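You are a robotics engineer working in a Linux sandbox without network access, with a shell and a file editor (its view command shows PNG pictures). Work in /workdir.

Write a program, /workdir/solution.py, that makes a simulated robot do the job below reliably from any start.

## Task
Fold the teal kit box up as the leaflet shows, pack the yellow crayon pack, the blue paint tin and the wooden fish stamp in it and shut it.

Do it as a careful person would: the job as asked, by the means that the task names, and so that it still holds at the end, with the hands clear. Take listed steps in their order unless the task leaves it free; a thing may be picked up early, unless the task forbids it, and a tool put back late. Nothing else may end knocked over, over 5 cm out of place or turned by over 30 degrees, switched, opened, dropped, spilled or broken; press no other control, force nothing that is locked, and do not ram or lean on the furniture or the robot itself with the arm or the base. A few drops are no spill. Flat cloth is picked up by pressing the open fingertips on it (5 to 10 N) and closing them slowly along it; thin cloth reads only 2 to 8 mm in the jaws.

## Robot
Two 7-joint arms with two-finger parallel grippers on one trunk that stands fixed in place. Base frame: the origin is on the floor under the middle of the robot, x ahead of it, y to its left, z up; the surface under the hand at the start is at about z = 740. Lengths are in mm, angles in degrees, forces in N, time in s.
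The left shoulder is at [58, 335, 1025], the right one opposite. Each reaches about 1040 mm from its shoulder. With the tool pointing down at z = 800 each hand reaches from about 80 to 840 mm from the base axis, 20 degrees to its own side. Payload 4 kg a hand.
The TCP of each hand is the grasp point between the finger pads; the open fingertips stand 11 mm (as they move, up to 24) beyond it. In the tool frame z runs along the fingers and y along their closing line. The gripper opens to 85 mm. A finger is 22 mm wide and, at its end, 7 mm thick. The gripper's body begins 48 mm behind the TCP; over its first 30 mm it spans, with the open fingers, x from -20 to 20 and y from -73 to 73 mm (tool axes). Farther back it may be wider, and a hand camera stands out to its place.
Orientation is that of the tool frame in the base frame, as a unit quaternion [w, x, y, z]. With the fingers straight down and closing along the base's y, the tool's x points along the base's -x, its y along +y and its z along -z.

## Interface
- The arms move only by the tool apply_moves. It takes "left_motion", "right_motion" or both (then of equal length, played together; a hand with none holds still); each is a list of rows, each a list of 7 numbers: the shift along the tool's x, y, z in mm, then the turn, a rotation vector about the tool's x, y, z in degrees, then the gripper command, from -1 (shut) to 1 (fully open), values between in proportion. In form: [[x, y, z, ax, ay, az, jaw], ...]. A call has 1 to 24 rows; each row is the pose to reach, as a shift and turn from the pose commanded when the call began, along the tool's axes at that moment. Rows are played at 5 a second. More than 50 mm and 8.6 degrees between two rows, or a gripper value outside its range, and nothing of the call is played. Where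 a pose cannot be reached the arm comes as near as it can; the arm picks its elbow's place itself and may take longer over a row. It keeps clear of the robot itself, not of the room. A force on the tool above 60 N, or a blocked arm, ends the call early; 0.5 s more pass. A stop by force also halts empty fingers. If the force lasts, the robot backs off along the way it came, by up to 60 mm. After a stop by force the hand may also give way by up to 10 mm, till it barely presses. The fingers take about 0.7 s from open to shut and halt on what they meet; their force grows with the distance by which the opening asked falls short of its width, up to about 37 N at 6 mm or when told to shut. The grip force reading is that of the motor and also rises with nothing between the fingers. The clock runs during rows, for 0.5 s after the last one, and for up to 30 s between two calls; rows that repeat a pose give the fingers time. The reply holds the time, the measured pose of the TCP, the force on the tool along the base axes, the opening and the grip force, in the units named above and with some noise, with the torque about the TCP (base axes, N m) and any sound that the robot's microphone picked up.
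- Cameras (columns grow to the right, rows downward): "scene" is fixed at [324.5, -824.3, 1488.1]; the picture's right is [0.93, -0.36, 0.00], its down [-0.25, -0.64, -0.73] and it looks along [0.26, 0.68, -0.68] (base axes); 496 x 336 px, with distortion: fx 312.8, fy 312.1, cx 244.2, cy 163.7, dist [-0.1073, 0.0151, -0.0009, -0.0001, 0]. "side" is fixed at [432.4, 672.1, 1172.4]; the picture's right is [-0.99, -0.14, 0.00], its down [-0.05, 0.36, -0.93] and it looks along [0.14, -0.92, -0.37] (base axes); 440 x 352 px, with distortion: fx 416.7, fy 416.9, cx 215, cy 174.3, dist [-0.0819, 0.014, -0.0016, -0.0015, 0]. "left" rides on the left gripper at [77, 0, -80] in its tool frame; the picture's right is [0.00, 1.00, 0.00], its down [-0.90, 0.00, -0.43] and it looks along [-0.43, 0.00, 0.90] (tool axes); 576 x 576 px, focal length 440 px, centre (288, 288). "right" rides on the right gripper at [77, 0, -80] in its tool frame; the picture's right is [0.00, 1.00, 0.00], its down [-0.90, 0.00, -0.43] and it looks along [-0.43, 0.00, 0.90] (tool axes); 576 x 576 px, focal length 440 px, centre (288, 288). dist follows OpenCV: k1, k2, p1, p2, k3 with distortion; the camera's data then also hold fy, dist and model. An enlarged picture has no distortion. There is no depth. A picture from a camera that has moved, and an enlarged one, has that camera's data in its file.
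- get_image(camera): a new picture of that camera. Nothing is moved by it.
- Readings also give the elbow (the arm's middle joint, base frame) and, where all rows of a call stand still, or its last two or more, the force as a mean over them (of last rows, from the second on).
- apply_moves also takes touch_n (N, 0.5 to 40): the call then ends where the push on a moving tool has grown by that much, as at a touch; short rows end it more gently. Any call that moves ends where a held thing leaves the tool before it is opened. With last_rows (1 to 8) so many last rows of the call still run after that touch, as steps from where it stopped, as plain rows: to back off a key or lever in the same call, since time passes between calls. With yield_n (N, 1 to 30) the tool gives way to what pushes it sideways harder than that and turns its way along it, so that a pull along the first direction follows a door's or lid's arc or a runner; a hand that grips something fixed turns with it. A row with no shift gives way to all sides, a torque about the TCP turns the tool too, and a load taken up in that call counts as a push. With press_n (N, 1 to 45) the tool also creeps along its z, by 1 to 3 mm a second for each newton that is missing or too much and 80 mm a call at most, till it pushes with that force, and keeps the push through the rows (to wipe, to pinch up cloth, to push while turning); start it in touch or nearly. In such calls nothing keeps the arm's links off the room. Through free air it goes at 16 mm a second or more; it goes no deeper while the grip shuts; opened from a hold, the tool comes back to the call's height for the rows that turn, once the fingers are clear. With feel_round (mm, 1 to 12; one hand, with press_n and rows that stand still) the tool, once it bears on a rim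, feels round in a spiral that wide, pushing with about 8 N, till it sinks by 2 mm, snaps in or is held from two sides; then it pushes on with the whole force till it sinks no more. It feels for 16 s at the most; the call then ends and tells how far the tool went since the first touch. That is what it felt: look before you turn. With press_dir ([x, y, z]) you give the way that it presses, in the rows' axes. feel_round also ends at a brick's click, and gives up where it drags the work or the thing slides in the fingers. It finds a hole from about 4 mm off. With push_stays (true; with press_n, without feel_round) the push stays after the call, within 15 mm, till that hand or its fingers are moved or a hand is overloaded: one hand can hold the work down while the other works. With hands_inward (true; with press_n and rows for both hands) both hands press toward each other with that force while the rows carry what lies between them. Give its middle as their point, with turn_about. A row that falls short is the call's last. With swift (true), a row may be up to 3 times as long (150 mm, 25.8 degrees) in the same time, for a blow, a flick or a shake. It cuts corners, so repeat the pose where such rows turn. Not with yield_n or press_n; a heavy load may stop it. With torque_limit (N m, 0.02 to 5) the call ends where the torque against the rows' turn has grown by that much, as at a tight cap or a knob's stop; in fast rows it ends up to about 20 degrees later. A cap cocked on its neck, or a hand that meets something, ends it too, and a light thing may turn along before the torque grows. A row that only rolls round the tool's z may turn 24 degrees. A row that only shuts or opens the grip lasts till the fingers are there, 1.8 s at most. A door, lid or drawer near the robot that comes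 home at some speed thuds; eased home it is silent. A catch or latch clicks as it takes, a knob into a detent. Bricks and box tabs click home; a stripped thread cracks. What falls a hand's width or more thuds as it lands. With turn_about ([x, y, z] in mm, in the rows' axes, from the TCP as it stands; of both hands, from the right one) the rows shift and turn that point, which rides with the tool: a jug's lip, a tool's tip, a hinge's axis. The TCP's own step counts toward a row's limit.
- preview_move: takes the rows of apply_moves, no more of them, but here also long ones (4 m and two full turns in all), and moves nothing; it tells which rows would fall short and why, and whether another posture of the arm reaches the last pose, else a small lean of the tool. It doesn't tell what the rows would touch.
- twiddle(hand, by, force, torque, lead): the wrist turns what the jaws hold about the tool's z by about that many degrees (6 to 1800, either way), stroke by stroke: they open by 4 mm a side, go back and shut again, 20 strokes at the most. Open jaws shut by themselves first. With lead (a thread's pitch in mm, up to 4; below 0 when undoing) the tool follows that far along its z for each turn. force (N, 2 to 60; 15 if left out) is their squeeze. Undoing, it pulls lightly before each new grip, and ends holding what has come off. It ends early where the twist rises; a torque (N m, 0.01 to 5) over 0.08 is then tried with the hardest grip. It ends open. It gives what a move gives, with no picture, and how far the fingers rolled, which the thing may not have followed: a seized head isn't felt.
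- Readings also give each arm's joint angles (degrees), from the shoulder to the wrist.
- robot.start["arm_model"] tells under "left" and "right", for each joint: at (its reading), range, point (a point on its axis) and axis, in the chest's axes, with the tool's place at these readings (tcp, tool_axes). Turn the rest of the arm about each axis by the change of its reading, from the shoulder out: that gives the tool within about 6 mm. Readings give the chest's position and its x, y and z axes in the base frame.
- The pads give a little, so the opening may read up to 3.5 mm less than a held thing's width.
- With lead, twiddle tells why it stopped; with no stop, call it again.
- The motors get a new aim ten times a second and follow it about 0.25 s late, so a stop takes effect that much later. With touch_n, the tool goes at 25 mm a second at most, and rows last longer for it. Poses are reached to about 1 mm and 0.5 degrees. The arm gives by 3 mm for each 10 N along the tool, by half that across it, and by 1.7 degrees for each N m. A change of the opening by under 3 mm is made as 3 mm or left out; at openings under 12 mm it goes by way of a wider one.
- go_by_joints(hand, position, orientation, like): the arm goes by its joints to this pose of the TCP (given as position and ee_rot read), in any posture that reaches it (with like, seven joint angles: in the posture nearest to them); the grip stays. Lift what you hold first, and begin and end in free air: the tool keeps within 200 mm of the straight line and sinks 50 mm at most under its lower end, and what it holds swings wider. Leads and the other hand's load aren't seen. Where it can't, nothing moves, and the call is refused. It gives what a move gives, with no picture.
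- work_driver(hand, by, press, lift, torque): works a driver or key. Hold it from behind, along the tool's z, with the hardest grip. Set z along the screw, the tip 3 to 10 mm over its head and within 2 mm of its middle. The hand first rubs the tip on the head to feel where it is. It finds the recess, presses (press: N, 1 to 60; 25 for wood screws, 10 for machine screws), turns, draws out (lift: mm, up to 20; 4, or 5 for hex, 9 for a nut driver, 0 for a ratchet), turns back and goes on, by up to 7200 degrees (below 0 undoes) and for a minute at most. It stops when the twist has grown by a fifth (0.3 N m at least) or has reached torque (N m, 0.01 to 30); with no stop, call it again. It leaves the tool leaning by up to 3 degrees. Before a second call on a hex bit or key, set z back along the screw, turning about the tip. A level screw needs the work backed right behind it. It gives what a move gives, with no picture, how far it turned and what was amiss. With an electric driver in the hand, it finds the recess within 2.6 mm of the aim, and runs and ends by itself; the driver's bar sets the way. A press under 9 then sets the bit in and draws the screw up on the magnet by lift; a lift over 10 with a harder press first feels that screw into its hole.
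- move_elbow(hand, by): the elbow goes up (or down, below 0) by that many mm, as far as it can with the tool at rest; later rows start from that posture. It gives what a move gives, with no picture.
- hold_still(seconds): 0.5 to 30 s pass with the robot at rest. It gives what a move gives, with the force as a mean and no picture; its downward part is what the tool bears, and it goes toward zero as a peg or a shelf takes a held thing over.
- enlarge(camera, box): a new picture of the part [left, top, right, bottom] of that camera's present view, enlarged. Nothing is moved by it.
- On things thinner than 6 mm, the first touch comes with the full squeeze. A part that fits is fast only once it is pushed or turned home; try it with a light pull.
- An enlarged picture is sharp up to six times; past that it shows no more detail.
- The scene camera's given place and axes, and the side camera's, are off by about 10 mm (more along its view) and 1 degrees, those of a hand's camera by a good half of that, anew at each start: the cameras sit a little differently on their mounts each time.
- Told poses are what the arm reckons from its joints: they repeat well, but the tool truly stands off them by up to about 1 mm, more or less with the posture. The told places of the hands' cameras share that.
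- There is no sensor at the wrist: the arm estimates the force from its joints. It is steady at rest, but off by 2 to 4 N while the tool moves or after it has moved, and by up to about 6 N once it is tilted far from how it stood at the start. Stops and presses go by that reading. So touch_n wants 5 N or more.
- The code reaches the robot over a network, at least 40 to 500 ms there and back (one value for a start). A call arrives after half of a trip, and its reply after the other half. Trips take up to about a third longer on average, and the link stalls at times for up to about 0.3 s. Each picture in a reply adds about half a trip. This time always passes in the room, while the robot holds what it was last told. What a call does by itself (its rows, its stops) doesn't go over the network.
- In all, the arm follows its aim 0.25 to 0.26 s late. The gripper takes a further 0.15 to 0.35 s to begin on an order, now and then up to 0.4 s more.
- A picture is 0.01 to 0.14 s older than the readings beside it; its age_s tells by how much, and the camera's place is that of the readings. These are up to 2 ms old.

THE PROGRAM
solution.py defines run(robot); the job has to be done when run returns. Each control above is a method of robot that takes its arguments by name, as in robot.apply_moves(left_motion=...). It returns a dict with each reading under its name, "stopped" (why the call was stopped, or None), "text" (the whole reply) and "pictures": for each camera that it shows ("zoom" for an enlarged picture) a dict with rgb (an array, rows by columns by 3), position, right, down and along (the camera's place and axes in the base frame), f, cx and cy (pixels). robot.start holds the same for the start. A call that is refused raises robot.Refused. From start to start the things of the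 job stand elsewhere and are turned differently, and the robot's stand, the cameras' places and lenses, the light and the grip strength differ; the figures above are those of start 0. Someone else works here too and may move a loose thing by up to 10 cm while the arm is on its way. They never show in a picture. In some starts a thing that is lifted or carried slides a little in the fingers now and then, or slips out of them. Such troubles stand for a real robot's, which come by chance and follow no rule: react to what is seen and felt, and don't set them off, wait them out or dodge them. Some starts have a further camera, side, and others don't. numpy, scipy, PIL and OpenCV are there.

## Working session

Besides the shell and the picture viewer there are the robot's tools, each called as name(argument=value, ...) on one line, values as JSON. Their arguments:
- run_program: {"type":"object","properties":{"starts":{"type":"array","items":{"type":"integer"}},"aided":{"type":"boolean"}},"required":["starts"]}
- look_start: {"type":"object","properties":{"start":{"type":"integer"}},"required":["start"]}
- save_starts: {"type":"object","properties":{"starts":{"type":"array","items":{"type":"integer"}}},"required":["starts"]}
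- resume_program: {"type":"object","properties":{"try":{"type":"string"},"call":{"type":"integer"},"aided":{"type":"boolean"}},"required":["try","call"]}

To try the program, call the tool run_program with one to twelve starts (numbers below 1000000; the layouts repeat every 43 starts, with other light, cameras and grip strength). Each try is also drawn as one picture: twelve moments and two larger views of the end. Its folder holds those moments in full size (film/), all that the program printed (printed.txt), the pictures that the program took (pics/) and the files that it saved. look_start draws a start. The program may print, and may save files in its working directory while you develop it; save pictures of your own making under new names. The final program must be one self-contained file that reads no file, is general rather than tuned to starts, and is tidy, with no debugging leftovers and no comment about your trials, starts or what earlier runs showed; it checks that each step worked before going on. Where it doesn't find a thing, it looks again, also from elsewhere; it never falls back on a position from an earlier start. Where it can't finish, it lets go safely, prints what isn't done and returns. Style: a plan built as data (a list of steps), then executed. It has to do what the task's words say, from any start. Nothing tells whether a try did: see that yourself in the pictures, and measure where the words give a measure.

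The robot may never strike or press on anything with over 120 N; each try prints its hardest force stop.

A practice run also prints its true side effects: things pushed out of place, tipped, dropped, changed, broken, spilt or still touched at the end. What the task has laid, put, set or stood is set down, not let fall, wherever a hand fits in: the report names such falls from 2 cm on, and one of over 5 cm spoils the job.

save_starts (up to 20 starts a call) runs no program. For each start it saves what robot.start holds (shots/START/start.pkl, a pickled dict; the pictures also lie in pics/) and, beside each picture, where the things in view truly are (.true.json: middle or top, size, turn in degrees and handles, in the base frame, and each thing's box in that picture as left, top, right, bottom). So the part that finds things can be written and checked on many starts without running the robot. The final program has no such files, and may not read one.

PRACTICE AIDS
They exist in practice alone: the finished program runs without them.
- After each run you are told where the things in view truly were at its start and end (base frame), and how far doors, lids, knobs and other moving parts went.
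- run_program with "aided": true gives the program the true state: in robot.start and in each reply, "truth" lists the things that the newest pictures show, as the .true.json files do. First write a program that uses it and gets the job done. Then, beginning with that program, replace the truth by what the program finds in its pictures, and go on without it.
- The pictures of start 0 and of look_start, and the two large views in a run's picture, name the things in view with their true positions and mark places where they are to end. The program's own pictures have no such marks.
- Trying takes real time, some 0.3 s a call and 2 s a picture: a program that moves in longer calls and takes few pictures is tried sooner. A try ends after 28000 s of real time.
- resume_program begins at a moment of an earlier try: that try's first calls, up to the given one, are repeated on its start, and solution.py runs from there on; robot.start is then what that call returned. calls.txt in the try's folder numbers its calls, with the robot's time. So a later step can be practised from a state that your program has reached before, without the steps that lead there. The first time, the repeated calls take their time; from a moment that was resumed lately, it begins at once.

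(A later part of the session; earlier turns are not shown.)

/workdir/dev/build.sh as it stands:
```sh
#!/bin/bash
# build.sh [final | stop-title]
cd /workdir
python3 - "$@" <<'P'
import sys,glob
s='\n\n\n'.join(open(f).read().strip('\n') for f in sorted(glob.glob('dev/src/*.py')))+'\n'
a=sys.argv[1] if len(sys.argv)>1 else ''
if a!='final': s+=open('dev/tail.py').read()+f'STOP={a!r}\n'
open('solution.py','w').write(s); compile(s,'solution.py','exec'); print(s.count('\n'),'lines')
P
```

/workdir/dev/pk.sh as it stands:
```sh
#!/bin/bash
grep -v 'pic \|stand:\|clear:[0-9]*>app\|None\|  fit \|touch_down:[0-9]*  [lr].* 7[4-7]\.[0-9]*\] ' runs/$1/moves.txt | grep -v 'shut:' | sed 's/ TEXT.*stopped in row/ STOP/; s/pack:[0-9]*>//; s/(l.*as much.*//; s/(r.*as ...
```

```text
truly, at the end (base frame, mm): teal kit box middle [523.0, -109.0, 741.0], turned 179.0 degrees; yellow crayon pack middle [497.0, -84.0, 752.0], turned 178.0 degrees; teal kit box inside top [523.0, -111.0, 743.0], turned 179.0 degrees; blue paint tin middle [524.0, -161.0, 752.0], turned 178.0 degrees; wooden fish stamp middle [579.0, -89.0, 753.0], turned -93.0 degrees; teal kit box wall top middle [525.0, -16.0, 795.0], turned to 81.2 degrees (shut 90.0, open 0.0); teal kit box lid middle [523.0, -116.0, 795.0], turned to 92.2 degrees (shut 90.0, open 0.0); teal kit box lid flap middle [525.0, -24.0, 773.0], turned to 87.6 degrees (shut 90.0, open 0.0); teal kit box inner wall middle [525.0, -20.0, 769.0], turned to 97.9 degrees (shut 90.0, open 0.0); teal kit box front wall middle [525.0, -13.0, 768.0], turned to 89.5 degrees (shut 90.0, open 0.0); teal kit box left front ear middle [588.0, -17.0, 768.0], turned to 89.6 degrees (shut 90.0, open 0.0); teal kit box right front ear middle [463.0,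 -15.0, 768.0], turned to 89.6 degrees (shut 90.0, open 0.0); teal kit box left lid wing middle [609.0, -115.0, 774.0], turned to 92.7 degrees (shut 90.0, open 0.0); teal kit box right lid wing middle [436.0, -111.0, 774.0], turned to 89.6 degrees (shut 90.0, open 0.0); goods board middle [575.0, 258.0, 744.0], turned -66.0 degrees; teal kit box right side middle [432.0, -107.0, 768.0], turned to 90.2 degrees (shut 90.0, open 0.0)
truly, parts that move: teal kit box right side turns from 90 (shut) to 0 (open) degrees: 0 at the start, 0 to 157.3 on the way, 90.2 at the end; teal kit box right back ear turns from 90 (shut) to 0 (open) degrees: 0 at the start, -66.3 to 161 on the way, 92.9 at the end; teal kit box right front ear turns from 90 (shut) to 0 (open) degrees: -0 at the start, -66.4 to 159.5 on the way, 89.6 at the end; teal kit box back wall turns from 90 (shut) to 0 (open) degrees: -0 at the start, -0.1 to 90.5 on the way, 89.3 at the end; teal kit box right lid wing turns from 90 (shut) to 0 (open) degrees: 0 at the start, 0 to 162.3 on the way, 89.6 at the end; teal kit box front wall turns from 90 (shut) to 0 (open) degrees: -0 at the start, -0 to 90.6 on the way, 89.5 at the end; teal kit box wall top turns from 90 (shut) to 0 (open) degrees: -0 at the start, -0 to 97.8 on the way, 81.2 at the end; teal kit box lid turns from 90 (shut) to 0 (open) degrees: 0 at the start, -5.9 to 92.2 on the way, 92.2 at the end
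pack the paint tin: the move was stopped: stopped in row 9 (left hand): the held thing left the tool; the commanded pose is now the measured one
The box is folded, packed and shut.

start 4309: the program ran to its end; ended at 939 s after 371 calls; force stops 0; side effects: none; picture: runs/076_start4309/film.png
truly, at the start (base frame, mm): teal kit box middle [503.0, -133.0, 741.0], turned 176.0 degrees; yellow crayon pack middle [603.0, 171.0, 757.0], turned -93.0 degrees; teal kit box inside top [503.0, -135.0, 743.0], turned 176.0 degrees; blue paint tin middle [518.0, 175.0, 757.0], turned -93.0 degrees; wooden fish stamp middle [435.0, 179.0, 758.0], turned -93.0 degrees; goods board middle [518.0, 175.0, 744.0], turned -93.0 degrees; teal kit box back wall middle [494.0, -256.0, 741.0], turned to -0.0 degrees (shut 90.0, open 0.0); teal kit box inner wall middle [516.0, 49.0, 741.0], turned to -0.0 degrees (shut 90.0, open 0.0); teal kit box left back ear middle [612.0, -264.0, 741.0], turned to 0.0 degrees (shut 90.0, open 0.0); teal kit box wall top middle [514.0, 20.0, 741.0], turned to -0.0 degrees (shut 90.0, open 0.0); teal kit box left side middle [621.0, -142.0, 741.0], turned to 0.0 degrees (shut 90.0, open 0.0); teal kit box right back ear middle [377.0, -247.0, 741.0], turned to 0.0 degrees (shut 90.0, open 0.0); teal kit box right side middle [385.0, -125.0, 741.0], turned to 0.0 degrees (shut 90.0, open 0.0); teal kit box front wall middle [512.0, -10.0, 741.0], turned to -0.0 degrees (shut 90.0, open 0.0); teal kit box lid middle [486.0, -374.0, 741.0], turned to 0.0 degrees (shut 90.0, open 0.0); teal kit box right front ear middle [394.0, -3.0, 741.0], turned to -0.0 degrees (shut 90.0, open 0.0)
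truly, at the end (base frame, mm): teal kit box middle [497.0, -98.0, 741.0], turned -179.0 degrees; yellow crayon pack middle [468.0, -74.0, 752.0], turned 179.0 degrees; teal kit box inside top [497.0, -100.0, 743.0], turned -179.0 degrees; blue paint tin middle [499.0, -149.0, 752.0], turned 179.0 degrees; wooden fish stamp middle [549.0, -76.0, 753.0], turned -89.0 degrees; teal kit box wall top middle [496.0, -4.0, 795.0], turned to 80.5 degrees (shut 90.0, open 0.0); teal kit box lid middle [497.0, -105.0, 794.0], turned to 92.5 degrees (shut 90.0, open 0.0); teal kit box lid flap middle [496.0, -12.0, 771.0], turned to 87.4 degrees (shut 90.0, open 0.0); goods board middle [519.0, 170.0, 744.0], turned -91.0 degrees; teal kit box inner wall middle [496.0, -8.0, 770.0], turned to 98.7 degrees (shut 90.0, open 0.0); teal kit box front wall middle [496.0, -1.0, 768.0], turned to 89.5 degrees (shut 90.0, open 0.0); teal kit box left front ear middle [559.0, -4.0, 768.0], turned to 89.6 degrees (shut 90.0, open 0.0); teal kit box right front ear middle [434.0, -5.0, 768.0], turned to 89.6 degrees (shut 90.0, open 0.0); teal kit box left lid wing middle [583.0, -100.0, 773.0], turned to 91.9 degrees (shut 90.0, open 0.0); teal kit box right lid wing middle [410.0, -102.0, 773.0], turned to 89.5 degrees (shut 90.0, open 0.0); teal kit box left side middle [589.0, -97.0, 768.0], turned to 89.5 degrees (shut 90.0, open 0.0)
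truly, parts that move: teal kit box back wall turns from 90 (shut) to 0 (open) degrees: -0 at the start, -0.1 to 90.5 on the way, 88.2 at the end; teal kit box inner wall turns from 90 (shut) to 0 (open) degrees: -0 at the start, -0.8 to 107 on the way, 98.7 at the end; teal kit box left back ear turns from 90 (shut) to 0 (open) degrees: 0 at the start, -53.8 to 160.4 on the way, 91.8 at the end; teal kit box wall top turns from 90 (shut) to 0 (open) degrees: -0 at the start, -0 to 98 on the way, 80.5 at the end; teal kit box left side turns from 90 (shut) to 0 (open) degrees: 0 at the start, 0 to 153.7 on the way, 89.5 at the end; teal kit box right back ear turns from 90 (shut) to 0 (open) degrees: 0 at the start, -68.6 to 161.8 on the way, 94 at the end; teal kit box right side turns from 90 (shut) to 0 (open) degrees: 0 at the start, 0 to 158 on the way, 90.1 at the end; teal kit box front wall turns from 90 (shut) to 0 (open) degrees: -0 at the start, -0 to 90.6 on the way, 89.5 at the end
pack the fish stamp: the fingers did not shut on its sides
The box is folded, packed and shut.

start 4310: the program ran to its end; ended at 968 s after 385 calls; force stops 0; side effects: none; picture: runs/076_start4310/film.png
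truly, at the start (base frame, mm): teal kit box middle [631.0, -148.0, 741.0], turned 174.0 degrees; yellow crayon pack middle [705.0, 162.0, 757.0], turned -97.0 degrees; teal kit box inside top [631.0, -150.0, 743.0], turned 174.0 degrees; blue paint tin middle [620.0, 172.0, 757.0], turned -97.0 degrees; wooden fish stamp middle [538.0, 182.0, 758.0], turned -97.0 degrees; teal kit box right back ear middle [501.0, -259.0, 741.0], turned to 0.0 degrees (shut 90.0, open 0.0); goods board middle [620.0, 172.0, 744.0], turned -97.0 degrees; teal kit box right side middle [514.0, -137.0, 741.0], turned to 0.0 degrees (shut 90.0, open 0.0); teal kit box right front ear middle [526.0, -15.0, 741.0], turned to -0.0 degrees (shut 90.0, open 0.0); teal kit box right lid wing middle [499.0, -381.0, 741.0], turned to 0.0 degrees (shut 90.0, open 0.0); teal kit box inner wall middle [649.0, 33.0, 741.0], turned to -0.0 degrees (shut 90.0, open 0.0); teal kit box back wall middle [619.0, -271.0, 741.0], turned to -0.0 degrees (shut 90.0, open 0.0); teal kit box wall top middle [646.0, 4.0, 741.0], turned to -0.0 degrees (shut 90.0, open 0.0); teal kit box front wall middle [643.0, -26.0, 741.0], turned to -0.0 degrees (shut 90.0, open 0.0)
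truly, at the end (base frame, mm): teal kit box middle [569.0, -96.0, 741.0], turned -180.0 degrees; yellow crayon pack middle [540.0, -73.0, 752.0], turned 180.0 degrees; teal kit box inside top [569.0, -98.0, 743.0], turned -180.0 degrees; blue paint tin middle [569.0, -147.0, 752.0], turned 180.0 degrees; wooden fish stamp middle [621.0, -73.0, 753.0], turned -91.0 degrees; teal kit box wall top middle [569.0, -2.0, 795.0], turned to 81.6 degrees (shut 90.0, open 0.0); teal kit box lid middle [569.0, -103.0, 794.0], turned to 92.6 degrees (shut 90.0, open 0.0); teal kit box lid flap middle [569.0, -10.0, 771.0], turned to 87.3 degrees (shut 90.0, open 0.0); teal kit box inner wall middle [569.0, -6.0, 769.0], turned to 97.5 degrees (shut 90.0, open 0.0); teal kit box front wall middle [569.0, 1.0, 768.0], turned to 89.5 degrees (shut 90.0, open 0.0); teal kit box right front ear middle [507.0, -3.0, 768.0], turned to 89.6 degrees (shut 90.0, open 0.0); teal kit box left front ear middle [631.0, -2.0, 768.0], turned to 89.6 degrees (shut 90.0, open 0.0); goods board middle [620.0, 172.0, 744.0], turned -97.0 degrees; teal kit box right lid wing middle [482.0, -100.0, 773.0], turned to 89.3 degrees (shut 90.0, open 0.0); teal kit box left lid wing middle [655.0, -99.0, 773.0], turned to 91.9 degrees (shut 90.0, open 0.0); teal kit box right side middle [477.0, -96.0, 768.0], turned to 89.8 degrees (shut 90.0, open 0.0)
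truly, parts that move: teal kit box right back ear turns from 90 (shut) to 0 (open) degrees: 0 at the start, -67.3 to 162.9 on the way, 93.9 at the end; teal kit box right side turns from 90 (shut) to 0 (open) degrees: 0 at the start, 0 to 157.6 on the way, 89.8 at the end; teal kit box right front ear turns from 90 (shut) to 0 (open) degrees: -0 at the start, -67.3 to 162.5 on the way, 89.6 at the end; teal kit box right lid wing turns from 90 (shut) to 0 (open) degrees: 0 at the start, 0 to 162.3 on the way, 89.3 at the end; teal kit box inner wall turns from 90 (shut) to 0 (open) degrees: -0 at the start, -0.6 to 105.8 on the way, 97.5 at the end; teal kit box back wall turns from 90 (shut) to 0 (open) degrees: -0 at the start, -0.1 to 90.5 on the way, 90.2 at the end; teal kit box wall top turns from 90 (shut) to 0 (open) degrees: -0 at the start, -0 to 97.6 on the way, 81.6 at the end; teal kit box front wall turns from 90 (shut) to 0 (open) degrees: -0 at the start, -0 to 90.6 on the way, 89.5 at the end
pack the paint tin: the fingers did not shut on its sides
The box is folded, packed and shut.

start 4313: the program ran to its end; ended at 1003 s after 410 calls; force stops 1, the hardest at 60 N; side effects: none; picture: runs/076_start4313/film.png
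truly, at the start (base frame, mm): teal kit box middle [559.0, -250.0, 741.0], turned -167.0 degrees; yellow crayon pack middle [622.0, 91.0, 757.0], turned -73.0 degrees; teal kit box inside top [560.0, -252.0, 743.0], turned -167.0 degrees; blue paint tin middle [540.0, 65.0, 757.0], turned -73.0 degrees; wooden fish stamp middle [461.0, 41.0, 758.0], turned -73.0 degrees; teal kit box right side middle [444.0, -276.0, 741.0], turned to 0.0 degrees (shut 90.0, open 0.0); teal kit box right front ear middle [417.0, -156.0, 741.0], turned to -0.0 degrees (shut 90.0, open 0.0); teal kit box front wall middle [532.0, -130.0, 741.0], turned to -0.0 degrees (shut 90.0, open 0.0); teal kit box right back ear middle [471.0, -395.0, 741.0], turned to 0.0 degrees (shut 90.0, open 0.0); teal kit box back wall middle [586.0, -370.0, 741.0], turned to -0.0 degrees (shut 90.0, open 0.0); teal kit box wall top middle [526.0, -101.0, 741.0], turned to -0.0 degrees (shut 90.0, open 0.0); teal kit box inner wall middle [519.0, -72.0, 741.0], turned to -0.0 degrees (shut 90.0, open 0.0); teal kit box left side middle [675.0, -224.0, 741.0], turned to 0.0 degrees (shut 90.0, open 0.0); goods board middle [540.0, 65.0, 744.0], turned -73.0 degrees; teal kit box left front ear middle [648.0, -105.0, 741.0], turned to -0.0 degrees (shut 90.0, open 0.0); teal kit box left back ear middle [701.0, -344.0, 741.0], turned to 0.0 degrees (shut 90.0, open 0.0)
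truly, at the end (base frame, mm): teal kit box middle [498.0, -164.0, 741.0], turned -180.0 degrees; yellow crayon pack middle [474.0, -141.0, 752.0], turned 180.0 degrees; teal kit box inside top [498.0, -165.0, 743.0], turned -180.0 degrees; blue paint tin middle [504.0, -216.0, 752.0], turned 179.0 degrees; wooden fish stamp middle [556.0, -143.0, 753.0], turned -91.0 degrees; teal kit box wall top middle [498.0, -70.0, 795.0], turned to 80.6 degrees (shut 90.0, open 0.0); teal kit box lid middle [499.0, -171.0, 794.0], turned to 92.4 degrees (shut 90.0, open 0.0); teal kit box lid flap middle [498.0, -78.0, 772.0], turned to 87.4 degrees (shut 90.0, open 0.0); teal kit box inner wall middle [498.0, -74.0, 770.0], turned to 98.5 degrees (shut 90.0, open 0.0); teal kit box front wall middle [498.0, -67.0, 768.0], turned to 89.5 degrees (shut 90.0, open 0.0); teal kit box left front ear middle [561.0, -70.0, 768.0], turned to 89.6 degrees (shut 90.0, open 0.0); teal kit box right front ear middle [436.0, -70.0, 768.0], turned to 89.6 degrees (shut 90.0, open 0.0); teal kit box left lid wing middle [584.0, -167.0, 773.0], turned to 94.1 degrees (shut 90.0, open 0.0); goods board middle [541.0, 64.0, 744.0], turned -72.0 degrees; teal kit box right lid wing middle [411.0, -167.0, 773.0], turned to 89.9 degrees (shut 90.0, open 0.0); teal kit box left side middle [590.0, -163.0, 768.0], turned to 89.5 degrees (shut 90.0, open 0.0)
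truly, parts that move: teal kit box right side turns from 90 (shut) to 0 (open) degrees: 0 at the start, 0 to 158.8 on the way, 90.2 at the end; teal kit box right front ear turns from 90 (shut) to 0 (open) degrees: -0 at the start, -71.2 to 161.3 on the way, 89.6 at the end; teal kit box front wall turns from 90 (shut) to 0 (open) degrees: -0 at the start, -0 to 90.6 on the way, 89.5 at the end; teal kit box right back ear turns from 90 (shut) to 0 (open) degrees: 0 at the start, -71.2 to 162.7 on the way, 93.4 at the end; teal kit box back wall turns from 90 (shut) to 0 (open) degrees: -0 at the start, -0.1 to 90.5 on the way, 90.1 at the end; teal kit box wall top turns from 90 (shut) to 0 (open) degrees: -0 at the start, -0 to 98 on the way, 80.6 at the end; teal kit box inner wall turns from 90 (shut) to 0 (open) degrees: -0 at the start, -0 to 109.9 on the way, 98.5 at the end; teal kit box left side turns from 90 (shut) to 0 (open) degrees: 0 at the start, 0 to 157.7 on the way, 89.5 at the end
fold the near side up: the move was stopped: stopped in row 9 (left hand): the force on the tool passed its limit at 60 N (the readings are from after the stop); the commanded pose is now the measured one
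The box is folded, packed and shut.

start 4336: the program ran to its end; ended at 1050 s after 407 calls; force stops 0; side effects: none; picture: runs/076_start4336/film.png
truly, at the start (base frame, mm): teal kit box middle [588.0, -91.0, 741.0], turned -179.0 degrees; yellow crayon pack middle [778.0, 242.0, 757.0], turned -88.0 degrees; teal kit box inside top [588.0, -92.0, 743.0], turned -179.0 degrees; blue paint tin middle [693.0, 239.0, 757.0], turned -88.0 degrees; wooden fish stamp middle [610.0, 236.0, 758.0], turned -88.0 degrees; teal kit box right side middle [470.0, -94.0, 741.0], turned to 0.0 degrees (shut 90.0, open 0.0); teal kit box back wall middle [591.0, -214.0, 741.0], turned to -0.0 degrees (shut 90.0, open 0.0); teal kit box right back ear middle [473.0, -216.0, 741.0], turned to 0.0 degrees (shut 90.0, open 0.0); teal kit box front wall middle [585.0, 33.0, 741.0], turned to -0.0 degrees (shut 90.0, open 0.0); teal kit box right front ear middle [467.0, 29.0, 741.0], turned to -0.0 degrees (shut 90.0, open 0.0); teal kit box left side middle [706.0, -88.0, 741.0], turned to 0.0 degrees (shut 90.0, open 0.0); teal kit box wall top middle [584.0, 62.0, 741.0], turned to -0.0 degrees (shut 90.0, open 0.0); teal kit box left back ear middle [709.0, -210.0, 741.0], turned to 0.0 degrees (shut 90.0, open 0.0); teal kit box inner wall middle [584.0, 92.0, 741.0], turned to -0.0 degrees (shut 90.0, open 0.0); teal kit box lid middle [594.0, -332.0, 741.0], turned to 0.0 degrees (shut 90.0, open 0.0); teal kit box left front ear middle [703.0, 35.0, 741.0], turned to -0.0 degrees (shut 90.0, open 0.0)
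truly, at the end (base frame, mm): teal kit box middle [573.0, -106.0, 741.0], turned -180.0 degrees; yellow crayon pack middle [546.0, -82.0, 752.0], turned 180.0 degrees; teal kit box inside top [573.0, -108.0, 743.0], turned -180.0 degrees; blue paint tin middle [576.0, -157.0, 752.0], turned 179.0 degrees; wooden fish stamp middle [627.0, -83.0, 753.0], turned -89.0 degrees; teal kit box wall top middle [573.0, -13.0, 795.0], turned to 80.2 degrees (shut 90.0, open 0.0); teal kit box lid middle [573.0, -113.0, 793.0], turned to 93.3 degrees (shut 90.0, open 0.0); teal kit box lid flap middle [573.0, -21.0, 769.0], turned to 86.5 degrees (shut 90.0, open 0.0); teal kit box inner wall middle [573.0, -17.0, 770.0], turned to 98.9 degrees (shut 90.0, open 0.0); teal kit box front wall middle [573.0, -10.0, 768.0], turned to 89.6 degrees (shut 90.0, open 0.0); teal kit box left front ear middle [635.0, -13.0, 768.0], turned to 89.6 degrees (shut 90.0, open 0.0); teal kit box right front ear middle [511.0, -13.0, 768.0], turned to 89.6 degrees (shut 90.0, open 0.0); teal kit box left lid wing middle [659.0, -110.0, 772.0], turned to 92.4 degrees (shut 90.0, open 0.0); teal kit box right lid wing middle [486.0, -110.0, 772.0], turned to 90.1 degrees (shut 90.0, open 0.0); teal kit box right side middle [481.0, -107.0, 768.0], turned to 90.3 degrees (shut 90.0, open 0.0); teal kit box left side middle [664.0, -106.0, 768.0], turned to 89.6 degrees (shut 90.0, open 0.0)
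truly, parts that move: teal kit box right side turns from 90 (shut) to 0 (open) degrees: 0 at the start, 0 to 158.3 on the way, 90.3 at the end; teal kit box back wall turns from 90 (shut) to 0 (open) degrees: -0 at the start, -0.1 to 90.5 on the way, 87.7 at the end; teal kit box right back ear turns from 90 (shut) to 0 (open) degrees: 0 at the start, -69.5 to 160.8 on the way, 92.6 at the end; teal kit box front wall turns from 90 (shut) to 0 (open) degrees: -0 at the start, -0 to 90.6 on the way, 89.6 at the end; teal kit box right front ear turns from 90 (shut) to 0 (open) degrees: -0 at the start, -69.5 to 161.8 on the way, 89.6 at the end; teal kit box left side turns from 90 (shut) to 0 (open) degrees: 0 at the start, 0 to 149.4 on the way, 89.6 at the end; teal kit box wall top turns from 90 (shut) to 0 (open) degrees: -0 at the start, -0 to 98 on the way, 80.2 at the end; teal kit box left back ear turns from 90 (shut) to 0 (open) degrees: 0 at the start, -37.8 to 159.5 on the way, 92.5 at the end
pack the paint tin: the fingers did not shut on its sides
The box is folded, packed and shut.

start 4337: the program ran to its end; ended at 1015 s after 362 calls; force stops 0; side effects: none; picture: runs/076_start4337/film.png
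truly, at the start (base frame, mm): teal kit box middle [645.0, -107.0, 741.0], turned 174.0 degrees; yellow crayon pack middle [761.0, 281.0, 757.0], turned -83.0 degrees; teal kit box inside top [645.0, -109.0, 743.0], turned 174.0 degrees; blue paint tin middle [677.0, 271.0, 757.0], turned -83.0 degrees; wooden fish stamp middle [594.0, 261.0, 758.0], turned -83.0 degrees; teal kit box right side middle [528.0, -95.0, 741.0], turned to 0.0 degrees (shut 90.0, open 0.0); teal kit box right front ear middle [541.0, 27.0, 741.0], turned to -0.0 degrees (shut 90.0, open 0.0); teal kit box right back ear middle [515.0, -217.0, 741.0], turned to 0.0 degrees (shut 90.0, open 0.0); goods board middle [677.0, 271.0, 744.0], turned -83.0 degrees; teal kit box front wall middle [658.0, 15.0, 741.0], turned to -0.0 degrees (shut 90.0, open 0.0); teal kit box back wall middle [632.0, -230.0, 741.0], turned to -0.0 degrees (shut 90.0, open 0.0); teal kit box wall top middle [661.0, 45.0, 741.0], turned to -0.0 degrees (shut 90.0, open 0.0); teal kit box inner wall middle [664.0, 74.0, 741.0], turned to -0.0 degrees (shut 90.0, open 0.0); teal kit box right lid wing middle [512.0, -339.0, 741.0], turned to 0.0 degrees (shut 90.0, open 0.0)
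truly, at the end (base frame, mm): teal kit box middle [569.0, -105.0, 741.0], turned 179.0 degrees; yellow crayon pack middle [540.0, -78.0, 752.0], turned 178.0 degrees; teal kit box inside top [569.0, -107.0, 743.0], turned 179.0 degrees; blue paint tin middle [568.0, -155.0, 752.0], turned 178.0 degrees; wooden fish stamp middle [623.0, -82.0, 753.0], turned -92.0 degrees; teal kit box wall top middle [572.0, -12.0, 795.0], turned to 81.0 degrees (shut 90.0, open 0.0); teal kit box lid middle [569.0, -112.0, 793.0], turned to 93.1 degrees (shut 90.0, open 0.0); teal kit box lid flap middle [572.0, -20.0, 770.0], turned to 86.7 degrees (shut 90.0, open 0.0); teal kit box inner wall middle [572.0, -15.0, 769.0], turned to 98.1 degrees (shut 90.0, open 0.0); teal kit box front wall middle [572.0, -8.0, 768.0], turned to 89.5 degrees (shut 90.0, open 0.0); teal kit box right front ear middle [510.0, -10.0, 768.0], turned to 89.6 degrees (shut 90.0, open 0.0); teal kit box left front ear middle [634.0, -13.0, 768.0], turned to 89.6 degrees (shut 90.0, open 0.0); teal kit box right lid wing middle [482.0, -107.0, 772.0], turned to 89.7 degrees (shut 90.0, open 0.0); teal kit box left lid wing middle [655.0, -111.0, 772.0], turned to 92.9 degrees (shut 90.0, open 0.0); teal kit box right side middle [478.0, -103.0, 768.0], turned to 90.7 degrees (shut 90.0, open 0.0); teal kit box left side middle [661.0, -107.0, 768.0], turned to 89.6 degrees (shut 90.0, open 0.0)
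truly, parts that move: teal kit box right side turns from 90 (shut) to 0 (open) degrees: 0 at the start, 0 to 157.9 on the way, 90.7 at the end; teal kit box right front ear turns from 90 (shut) to 0 (open) degrees: -0 at the start, -68.2 to 163.7 on the way, 89.6 at the end; teal kit box right back ear turns from 90 (shut) to 0 (open) degrees: 0 at the start, -68.1 to 162.8 on the way, 94.1 at the end; teal kit box front wall turns from 90 (shut) to 0 (open) degrees: -0 at the start, -0 to 90.6 on the way, 89.5 at the end; teal kit box back wall turns from 90 (shut) to 0 (open) degrees: -0 at the start, -0.1 to 90.6 on the way, 87.2 at the end; teal kit box wall top turns from 90 (shut) to 0 (open) degrees: -0 at the start, -0 to 98.1 on the way, 81 at the end; teal kit box inner wall turns from 90 (shut) to 0 (open) degrees: -0 at the start, -0.7 to 103.5 on the way, 98.1 at the end; teal kit box right lid wing turns from 90 (shut) to 0 (open) degrees: 0 at the start, -0.1 to 162.4 on the way, 89.7 at the end
The box is folded, packed and shut.

start 4338: the program ran to its end; ended at 1079 s after 414 calls; force stops 3, the hardest at 60 N; side effects: none; picture: runs/076_start4338/film.png
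truly, at the start (base frame, mm): teal kit box middle [492.0, -102.0, 741.0], turned -164.0 degrees; yellow crayon pack middle [598.0, 218.0, 757.0], turned -99.0 degrees; teal kit box inside top [493.0, -103.0, 743.0], turned -164.0 degrees; blue paint tin middle [514.0, 231.0, 757.0], turned -99.0 degrees; wooden fish stamp middle [432.0, 243.0, 758.0], turned -99.0 degrees; teal kit box left side middle [606.0, -68.0, 741.0], turned to 0.0 degrees (shut 90.0, open 0.0); teal kit box back wall middle [527.0, -220.0, 741.0], turned to -0.0 degrees (shut 90.0, open 0.0); teal kit box left back ear middle [640.0, -186.0, 741.0], turned to 0.0 degrees (shut 90.0, open 0.0); teal kit box front wall middle [458.0, 17.0, 741.0], turned to -0.0 degrees (shut 90.0, open 0.0); teal kit box right side middle [379.0, -135.0, 741.0], turned to 0.0 degrees (shut 90.0, open 0.0); teal kit box left front ear middle [571.0, 49.0, 741.0], turned to -0.0 degrees (shut 90.0, open 0.0); teal kit box wall top middle [449.0, 45.0, 741.0], turned to -0.0 degrees (shut 90.0, open 0.0); goods board middle [514.0, 231.0, 744.0], turned -99.0 degrees; teal kit box right back ear middle [413.0, -252.0, 741.0], turned to 0.0 degrees (shut 90.0, open 0.0); teal kit box inner wall middle [441.0, 74.0, 741.0], turned to 0.0 degrees (shut 90.0, open 0.0); teal kit box right front ear middle [345.0, -17.0, 741.0], turned to -0.0 degrees (shut 90.0, open 0.0)
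truly, at the end (base frame, mm): teal kit box middle [492.0, -108.0, 741.0], turned -180.0 degrees; yellow crayon pack middle [468.0, -87.0, 752.0], turned 179.0 degrees; teal kit box inside top [492.0, -110.0, 743.0], turned -180.0 degrees; blue paint tin middle [497.0, -161.0, 752.0], turned 179.0 degrees; wooden fish stamp middle [551.0, -87.0, 753.0], turned -89.0 degrees; teal kit box wall top middle [491.0, -14.0, 795.0], turned to 80.6 degrees (shut 90.0, open 0.0); teal kit box lid middle [492.0, -115.0, 794.0], turned to 92.5 degrees (shut 90.0, open 0.0); teal kit box lid flap middle [491.0, -23.0, 771.0], turned to 87.3 degrees (shut 90.0, open 0.0); teal kit box inner wall middle [491.0, -18.0, 769.0], turned to 98.5 degrees (shut 90.0, open 0.0); goods board middle [514.0, 231.0, 744.0], turned -98.0 degrees; teal kit box front wall middle [491.0, -11.0, 768.0], turned to 89.5 degrees (shut 90.0, open 0.0); teal kit box left front ear middle [554.0, -14.0, 768.0], turned to 89.6 degrees (shut 90.0, open 0.0); teal kit box right front ear middle [429.0, -15.0, 768.0], turned to 89.6 degrees (shut 90.0, open 0.0); teal kit box left lid wing middle [578.0, -111.0, 773.0], turned to 93.1 degrees (shut 90.0, open 0.0); teal kit box right lid wing middle [405.0, -112.0, 773.0], turned to 90.2 degrees (shut 90.0, open 0.0); teal kit box left side middle [583.0, -108.0, 768.0], turned to 89.7 degrees (shut 90.0, open 0.0)
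truly, parts that move: teal kit box left side turns from 90 (shut) to 0 (open) degrees: 0 at the start, 0 to 154.2 on the way, 89.7 at the end; teal kit box back wall turns from 90 (shut) to 0 (open) degrees: -0 at the start, -0.1 to 90.5 on the way, 89.3 at the end; teal kit box left back ear turns from 90 (shut) to 0 (open) degrees: 0 at the start, -55.6 to 163.4 on the way, 94.4 at the end; teal kit box front wall turns from 90 (shut) to 0 (open) degrees: -0 at the start, -0 to 90.6 on the way, 89.5 at the end; teal kit box right side turns from 90 (shut) to 0 (open) degrees: 0 at the start, 0 to 157.7 on the way, 90.1 at the end; teal kit box left front ear turns from 90 (shut) to 0 (open) degrees: -0 at the start, -55.7 to 159 on the way, 89.6 at the end; teal kit box wall top turns from 90 (shut) to 0 (open) degrees: -0 at the start, -0 to 97.9 on the way, 80.6 at the end; teal kit box right back ear turns from 90 (shut) to 0 (open) degrees: 0 at the start, -67.4 to 159.8 on the way, 92.3 at the end
fold the near side up: the move was stopped: stopped in row 3 (left hand): the force on the tool passed its limit at 60 N (the readings are from after the stop); the commanded pose is now the measured one
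fold the near side up: the move was stopped: stopped in row 3 (left hand): the force on the tool passed its limit at 60 N (the readings are from after the stop); the commanded pose is now the measured one
fold the near side up: the move was stopped: stopped in row 3 (left hand): the force on the tool passed its limit at 60 N (the readings are from after the stop); the commanded pose is now the measured one
The box is folded, packed and shut.
```

```bash
cd /workdir; dev/build.sh "near side up"; for s in 4338 4313; do head -75 runs/076_start$s/calls.txt | awk '{printf "%s:%s:%s ", $1,$2,substr($4,1,3)}'; echo; done
```

```text
1330 lines
1:2.6:go_ 2:19.2:go_ 3:19.6:get 4:20.0:get 5:20.6:get 6:23.1:app 7:26.4:app 8:26.8:get 9:27.4:get 10:31.1:app 11:34.5:app 12:34.8:get 13:35.3:get 14:41.1:app 15:44.4:app 16:46.5:app 17:48.9:app 18:50.9:app 19:52.3:app 20:53.5:app 21:53.8:get 22:57.5:app 23:60.7:app 24:62.3:app 25:64.5:app 26:66.0:app 27:68.4:app 28:70.8:app 29:73.0:app 30:76.8:app 31:77.2:get 32:77.8:get 33:82.7:app 34:85.2:app 35:86.7:app 36:88.9:app 37:91.0:app 38:92.4:app 39:93.6:app 40:94.8:app 41:95.1:get 42:97.9:app 43:101.7:app 44:103.3:app 45:105.5:app 46:107.1:app 47:108.7:app 48:110.7:app 49:113.1:app 50:115.7:app 51:117.9:app 52:122.5:app 53:122.9:get 54:123.4:get 55:128.2:app 56:131.4:app 57:133.0:app 58:136.0:app 59:138.0:app 60:139.5:app 61:140.7:app 62:141.0:get 63:144.6:app 64:147.8:app 65:149.4:app 66:151.6:app 67:153.1:app 68:154.6:app 69:157.2:app 70:159.7:app 71:162.0:app 72:165.8:app 73:166.1:get 74:166.6:get 75:170.7:app 
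1:1.4:go_ 2:3.5:go_ 3:3.7:get 4:4.0:get 5:4.3:get 6:7.9:app 7:11.4:app 8:11.6:get 9:11.9:get 10:15.3:app 11:18.8:app 12:18.9:get 13:19.2:get 14:24.7:app 15:27.7:app 16:29.6:app 17:31.6:app 18:33.5:app 19:34.8:app 20:36.0:app 21:37.1:app 22:37.3:get 23:39.9:app 24:43.6:app 25:45.1:app 26:47.1:app 27:48.4:app 28:50.8:app 29:53.4:app 30:55.6:app 31:57.8:app 32:61.4:app 33:61.6:get 34:61.9:get 35:66.4:app 36:68.7:app 37:69.8:app 38:72.7:app 39:74.6:app 40:75.9:app 41:77.0:app 42:78.1:app 43:78.2:get 44:81.6:app 45:84.5:app 46:86.0:app 47:88.1:app 48:89.3:app 49:90.4:app 50:95.2:app 51:96.1:app 52:99.0:app 53:103.9:app 54:108.0:hol 55:111.1:app 56:113.5:app 57:115.2:app 58:117.2:app 59:120.7:app 60:120.9:get 61:121.2:get 62:126.2:app 63:130.4:app 64:131.9:app 65:134.3:app 66:135.6:app 67:135.8:get 68:139.0:app 69:141.5:app 70:143.6:app 71:146.4:app 72:148.1:app 73:150.3:app 74:151.1:app 75:153.1:app 
```

run_program(starts=[4338,4313], aided=true)

```text
start 4338: the program ran to its end; ended at 98 s after 38 calls; force stops 0; side effects: none; picture: runs/077_start4338/film.png
truly, at the start (base frame, mm): teal kit box middle [492.0, -102.0, 741.0], turned -164.0 degrees; yellow crayon pack middle [598.0, 218.0, 757.0], turned -99.0 degrees; teal kit box inside top [493.0, -103.0, 743.0], turned -164.0 degrees; blue paint tin middle [514.0, 231.0, 757.0], turned -99.0 degrees; wooden fish stamp middle [432.0, 243.0, 758.0], turned -99.0 degrees; teal kit box left side middle [606.0, -68.0, 741.0], turned to 0.0 degrees (shut 90.0, open 0.0); teal kit box back wall middle [527.0, -220.0, 741.0], turned to -0.0 degrees (shut 90.0, open 0.0); teal kit box left back ear middle [640.0, -186.0, 741.0], turned to 0.0 degrees (shut 90.0, open 0.0); teal kit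 box front wall middle [458.0, 17.0, 741.0], turned to -0.0 degrees (shut 90.0, open 0.0); teal kit box right side middle [379.0, -135.0, 741.0], turned to 0.0 degrees (shut 90.0, open 0.0); teal kit box left front ear middle [571.0, 49.0, 741.0], turned to -0.0 degrees (shut 90.0, open 0.0); teal kit box wall top middle [449.0, 45.0, 741.0], turned to -0.0 degrees (shut 90.0, open 0.0); goods board middle [514.0, 231.0, 744.0], turned -99.0 degrees; teal kit box right back ear middle [413.0, -252.0, 741.0], turned to 0.0 degrees (shut 90.0, open 0.0); teal kit box inner wall middle [441.0, 74.0, 741.0], turned to 0.0 degrees (shut 90.0, open 0.0); teal kit box right front ear middle [345.0, -17.0, 741.0], turned to -0.0 degrees (shut 90.0, open 0.0)
truly, at the end (base frame, mm): teal kit box middle [498.0, -101.0, 741.0], turned -163.0 degrees; yellow crayon pack middle [598.0, 218.0, 757.0], turned -99.0 degrees; teal kit box inside top [499.0, -102.0, 743.0], turned -163.0 degrees; blue paint tin middle [514.0, 231.0, 757.0], turned -99.0 degrees; wooden fish stamp middle [432.0, 243.0, 758.0], turned -99.0 degrees; goods board middle [514.0, 231.0, 744.0], turned -99.0 degrees; teal kit box inner wall middle [445.0, 74.0, 742.0], turned to -0.0 degrees (shut 90.0, open 0.0); teal kit box right side middle [411.0, -127.0, 768.0], turned to 90.6 degrees (shut 90.0, open 0.0); teal kit box wall top middle [453.0, 46.0, 742.0], turned to -0.0 degrees (shut 90.0, open 0.0); teal kit box front wall middle [462.0, 17.0, 742.0], turned to 0.0 degrees (shut 90.0, open 0.0); teal kit box right front ear middle [360.0, -21.0, 768.0], turned to -37.8 degrees (shut 90.0, open 0.0); teal kit box left side middle [611.0, -66.0, 742.0], turned to 0.1 degrees (shut 90.0, open 0.0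); teal kit box left front ear middle [575.0, 51.0, 742.0], turned to 0.0 degrees (shut 90.0, open 0.0); teal kit box right back ear middle [428.0, -244.0, 768.0], turned to -37.7 degrees (shut 90.0, open 0.0); teal kit box back wall middle [535.0, -218.0, 742.0], turned to 0.0 degrees (shut 90.0, open 0.0); teal kit box left back ear middle [647.0, -183.0, 742.0], turned to 0.1 degrees (shut 90.0, open 0.0)
truly, parts that move: teal kit box left side turns from 90 (shut) to 0 (open) degrees: 0 at the start, 0 to 0.1 on the way, 0.1 at the end; teal kit box back wall turns from 90 (shut) to 0 (open) degrees: -0 at the start, -0 to 0.1 on the way, 0 at the end; teal kit box left back ear turns from 90 (shut) to 0 (open) degrees: 0 at the start, 0 to 0.1 on the way, 0.1 at the end; teal kit box front wall turns from 90 (shut) to 0 (open) degrees: -0 at the start, -0 to -0 on the way, 0 at the end; teal kit box right side turns from 90 (shut) to 0 (open) degrees: 0 at the start, 0 to 158.9 on the way, 90.6 at the end; teal kit box left front ear turns from 90 (shut) to 0 (open) degrees: -0 at the start, -0 to -0 on the way, 0 at the end; teal kit box wall top turns from 90 (shut) to 0 (open) degrees: -0 at the start, -0 to -0 on the way, -0 at the end; teal kit box right back ear turns from 90 (shut) to 0 (open) degrees: 0 at the start, -71.6 to 0.1 on the way, -37.7 at the end

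start 4313: the program ran to its end; ended at 78 s after 39 calls; force stops 0; side effects: none; picture: runs/077_start4313/film.png
truly, at the start (base frame, mm): teal kit box middle [559.0, -250.0, 741.0], turned -167.0 degrees; yellow crayon pack middle [622.0, 91.0, 757.0], turned -73.0 degrees; teal kit box inside top [560.0, -252.0, 743.0], turned -167.0 degrees; blue paint tin middle [540.0, 65.0, 757.0], turned -73.0 degrees; wooden fish stamp middle [461.0, 41.0, 758.0], turned -73.0 degrees; teal kit box right side middle [444.0, -276.0, 741.0], turned to 0.0 degrees (shut 90.0, open 0.0); teal kit box right front ear middle [417.0, -156.0, 741.0], turned to -0.0 degrees (shut 90.0, open 0.0); teal kit box front wall middle [532.0, -130.0, 741.0], turned to -0.0 degrees (shut 90.0, open 0.0); teal kit box right back ear middle [471.0, -395.0, 741.0], turned to 0.0 degrees (shut 90.0, open 0.0); teal kit box back wall middle [586.0, -370.0, 741.0], turned to -0.0 degrees (shut 90.0, open 0.0); teal kit box wall top middle [526.0, -101.0, 741.0], turned to -0.0 degrees (shut 90.0, open 0.0); teal kit box inner wall middle [519.0, -72.0, 741.0], turned to -0.0 degrees (shut 90.0, open 0.0); teal kit box left side middle [675.0, -224.0, 741.0], turned to 0.0 degrees (shut 90.0, open 0.0); goods board middle [540.0, 65.0, 744.0], turned -73.0 degrees; teal kit box left front ear middle [648.0, -105.0, 741.0], turned to -0.0 degrees (shut 90.0, open 0.0); teal kit box left back ear middle [701.0, -344.0, 741.0], turned to 0.0 degrees (shut 90.0, open 0.0)
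truly, at the end (base frame, mm): teal kit box middle [567.0, -249.0, 741.0], turned -167.0 degrees; yellow crayon pack middle [622.0, 91.0, 757.0], turned -73.0 degrees; teal kit box inside top [567.0, -251.0, 743.0], turned -167.0 degrees; blue paint tin middle [540.0, 65.0, 757.0], turned -73.0 degrees; wooden fish stamp middle [461.0, 41.0, 758.0], turned -73.0 degrees; goods board middle [540.0, 65.0, 744.0], turned -73.0 degrees; teal kit box inner wall middle [527.0, -71.0, 742.0], turned to -0.0 degrees (shut 90.0, open 0.0); teal kit box right side middle [478.0, -269.0, 768.0], turned to 89.8 degrees (shut 90.0, open 0.0); teal kit box wall top middle [533.0, -100.0, 742.0], turned to -0.0 degrees (shut 90.0, open 0.0); teal kit box front wall middle [540.0, -129.0, 742.0], turned to 0.0 degrees (shut 90.0, open 0.0); teal kit box right front ear middle [435.0, -159.0, 768.0], turned to -36.3 degrees (shut 90.0, open 0.0); teal kit box left side middle [682.0, -223.0, 742.0], turned to 0.2 degrees (shut 90.0, open 0.0); teal kit box left front ear middle [655.0, -103.0, 742.0], turned to 0.1 degrees (shut 90.0, open 0.0); teal kit box right back ear middle [487.0, -387.0, 768.0], turned to -36.2 degrees (shut 90.0, open 0.0); teal kit box back wall middle [594.0, -369.0, 741.0], turned to 0.0 degrees (shut 90.0, open 0.0); teal kit box left back ear middle [709.0, -342.0, 742.0], turned to 0.2 degrees (shut 90.0, open 0.0)
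truly, parts that move: teal kit box right side turns from 90 (shut) to 0 (open) degrees: 0 at the start, 0 to 158.3 on the way, 89.8 at the end; teal kit box right front ear turns from 90 (shut) to 0 (open) degrees: -0 at the start, -69.6 to 0.1 on the way, -36.3 at the end; teal kit box front wall turns from 90 (shut) to 0 (open) degrees: -0 at the start, -0 to 0.1 on the way, 0 at the end; teal kit box right back ear turns from 90 (shut) to 0 (open) degrees: 0 at the start, -69.6 to 0.2 on the way, -36.2 at the end; teal kit box back wall turns from 90 (shut) to 0 (open) degrees: -0 at the start, -0 to 0.1 on the way, 0 at the end; teal kit box wall top turns from 90 (shut) to 0 (open) degrees: -0 at the start, -0 to -0 on the way, -0 at the end; teal kit box inner wall turns from 90 (shut) to 0 (open) degrees: -0 at the start, -0 to -0 on the way, -0 at the end; teal kit box left side turns from 90 (shut) to 0 (open) degrees: 0 at the start, 0 to 0.2 on the way, 0.2 at the end
```

```bash
cd /workdir; for s in 4338 4313; do sed -n '/== fold the near/,/wait/p' runs/077_start$s/moves.txt | sed 's/fold:[0-9]*>//; s/:[0-9]*>/>/g' | cut -c1-130; done; cat > solution.py <<'E'
def run(robot):
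    print("\n".join(l for l in robot.start["text"].split("\n") if not l.startswith("chest") and "joint" not in l))
E
```

```text
== fold the near side up #1
[14] 41 hold>stand>approach:498  r:[-142.9 -266.5  210.3] F[0.3 0.3 2.1] g85  box[-1.3  0.1] -1.0
[15] 44 hold>stand>approach:498  l:[ 30.4  14.8 120.2] F[0.2 1.4 0.1] g0  box[-1.3  0.1] -1.0
[16] 46 hold>descend:576  l:[24.1 21.6 48.2] F[-0.3  1.9 -0.9] g0  box[-1.3  0.1] -1.0
[17] 49 hold>descend:579  l:[25.2 21.3 14.2] F[-0.8  1.  -0.9] g0  box[-1.3  0.1] -1.0
[18] 51 hold:589  l:[25.7 20.8  3.3] F[-4.5  8.5 23.2] g0  box[-0.3 -0.2] -1.0
[19] 52 hold>bear:516  l:[25.7 20.7  3.2] F[-0.7  2.7 25.9] g0  box[-0.3 -0.2] -1.0
[20] 53 hold>bear:516  l:[25.8 20.7  3.3] F[-1.5  1.7 28.3] g0  box[-0.3 -0.2] -1.0
[21] 53 hold>view:614 pic right
   fit 1 share 0.95 [ 494.  -102.7   16.9] err[ 0.7 -1. ] 0.9 
[22] 56 bend>pry>butt>descend:576  r:[-163.5    0.5   63.7] F[0.5 1.  2.4] g0  box[-0.3 -0.2] -1.0
[23] 60 bend>pry>butt>descend:579  r:[-160.7   -0.3    7.8] F[ 1.5 -0.6  2.4] g0  box[-0.3 -0.2] -1.0
[24] 62 bend>pry>butt:739  r:[-160.6    0.9   -0. ] F[-0.6 -1.8 10.3] g0  box[-0.3 -0.2] -1.0
[25] 64 bend>pry>butt:742  r:[-155.     0.3    0.2] F[-17.9   0.7  15.9] g0  box[ 0.6 -0.5] -1.0
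[26] 66 bend>pry:766  r:[-151.7   -0.8    0.1] F[-15.1   0.7   5.3] g0  box[ 3.8 -0.4] 0.0
[27] 70 bend>pry:772  r:[-137.7   -0.    52.8] F[2.5 0.6 2.1] g0 nS=20 box[ 1.4 -1. ] 0.0
[28] 71 bend>descend:576  r:[-160.9   -0.7   66. ] F[2.2 1.1 0.7] g0  box[ 1.4 -1. ] 0.0
[29] 74 bend>descend:579  r:[-162.5    0.6    7.8] F[1.7 0.1 2.2] g0  box[ 1.4 -1. ] 0.0
[30] 79 bend:785  r:[-67.1   0.4  23.6] F[-14.3  -4.   28.5] g0 nS=148 nBE=-29 nFE=-29 box[ 1.4 -1. ] 0.0
[31] 83 bend>wait:524  l:[26.4 21.2  3.3] F[ 3.5 -0.2 25.6] g0 r:[-63.8   0.4  17.2] F[-5.1 -0.5 13.3] g0 nS=159 nBE=-72 nFE=-72 b
== fold the near side up #1
[14] 23 hold>stand>approach:498  r:[-124.2 -274.6  208.4] F[ 0.1  0.3 -0.2] g85  box[-1.6  0.6] 0.1
[15] 26 hold>stand>approach:498  l:[ 28.6  15.2 120.6] F[-0.4  1.5  1.9] g0  box[-1.6  0.6] 0.1
[16] 27 hold>descend:576  l:[25.8 22.1 50.4] F[-0.8 -0.7 -0.6] g0  box[-1.6  0.6] 0.1
[17] 29 hold>descend:579  l:[25.3 21.9 12.8] F[-0.4 -0.2  1.4] g0  box[-1.6  0.6] 0.1
[18] 31 hold:589  l:[26.3 20.1  3.2] F[-2.3  7.2 20.3] g0  box[-0.8 -0.6] 0.1
[19] 32 hold>bear:516  l:[26.4 20.   3.2] F[-0.6  2.2 25.2] g0  box[-0.8 -0.6] 0.1
[20] 33 hold>bear:516  l:[26.5 19.9  3.2] F[-0.9  1.8 29.1] g0  box[-0.8 -0.6] 0.1
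[21] 34 hold>bear:516  l:[26.4 20.   3.2] F[-0.2  1.  29.7] g0  box[-0.8 -0.6] 0.1
[22] 34 hold>view:614 pic right
   fit 1 share 0.94 [ 561.8 -251.9   12.8] err[ 1.5 -1.3] -0.2 
[23] 37 bend>pry>butt>descend:576  r:[-163.4   -0.5   63.8] F[-0.1 -1.  -1.1] g0  box[-0.8 -0.6] 0.1
[24] 41 bend>pry>butt>descend:579  r:[-160.4   -0.8    6.3] F[-0.5  0.9 -1. ] g0  box[-0.8 -0.6] 0.1
[25] 42 bend>pry>butt:739  r:[-160.6   -0.8    0.4] F[-1.7  0.8  9.6] g0  box[-0.8 -0.6] 0.1
[26] 44 bend>pry>butt:742  r:[-153.7   -0.6    0.9] F[-20.3   0.4  14.6] g0  box[ 1.1 -1.1] 0.1
[27] 46 bend>pry:766  r:[-151.3   -0.8    0.6] F[-16.5   1.2   4.4] g0  box[ 3.3 -0.5] 0.1
[28] 50 bend>pry:772  r:[-136.2   -0.5   51. ] F[ 1.1  1.1 -0.4] g0 nS=19 box[ 1.7 -0.2] 0.1
[29] 50 bend>descend:576  r:[-160.8   -1.    64.5] F[ 0.6  0.6 -2.3] g0  box[ 1.7 -0.2] 0.1
[30] 53 bend>descend:579  r:[-162.     1.     7.2] F[-0.2  0.3 -0.8] g0  box[ 1.7 -0.2] 0.1
[31] 58 bend:785  r:[-66.2  -0.2  24.6] F[-13.8   0.1  23.6] g0 nS=148 nFE=-27 nBE=-27 box[ 1.7 -0.2] 0.1
[32] 62 bend>wait:524  l:[28.  21.1  3.2] F[ 4.7 -1.2 25.8] g0 r:[-62.8  -0.   18.2] F[-2.2 -1.1 10.6] g0 nS=158 nFE=-70 nBE=-70 b
```

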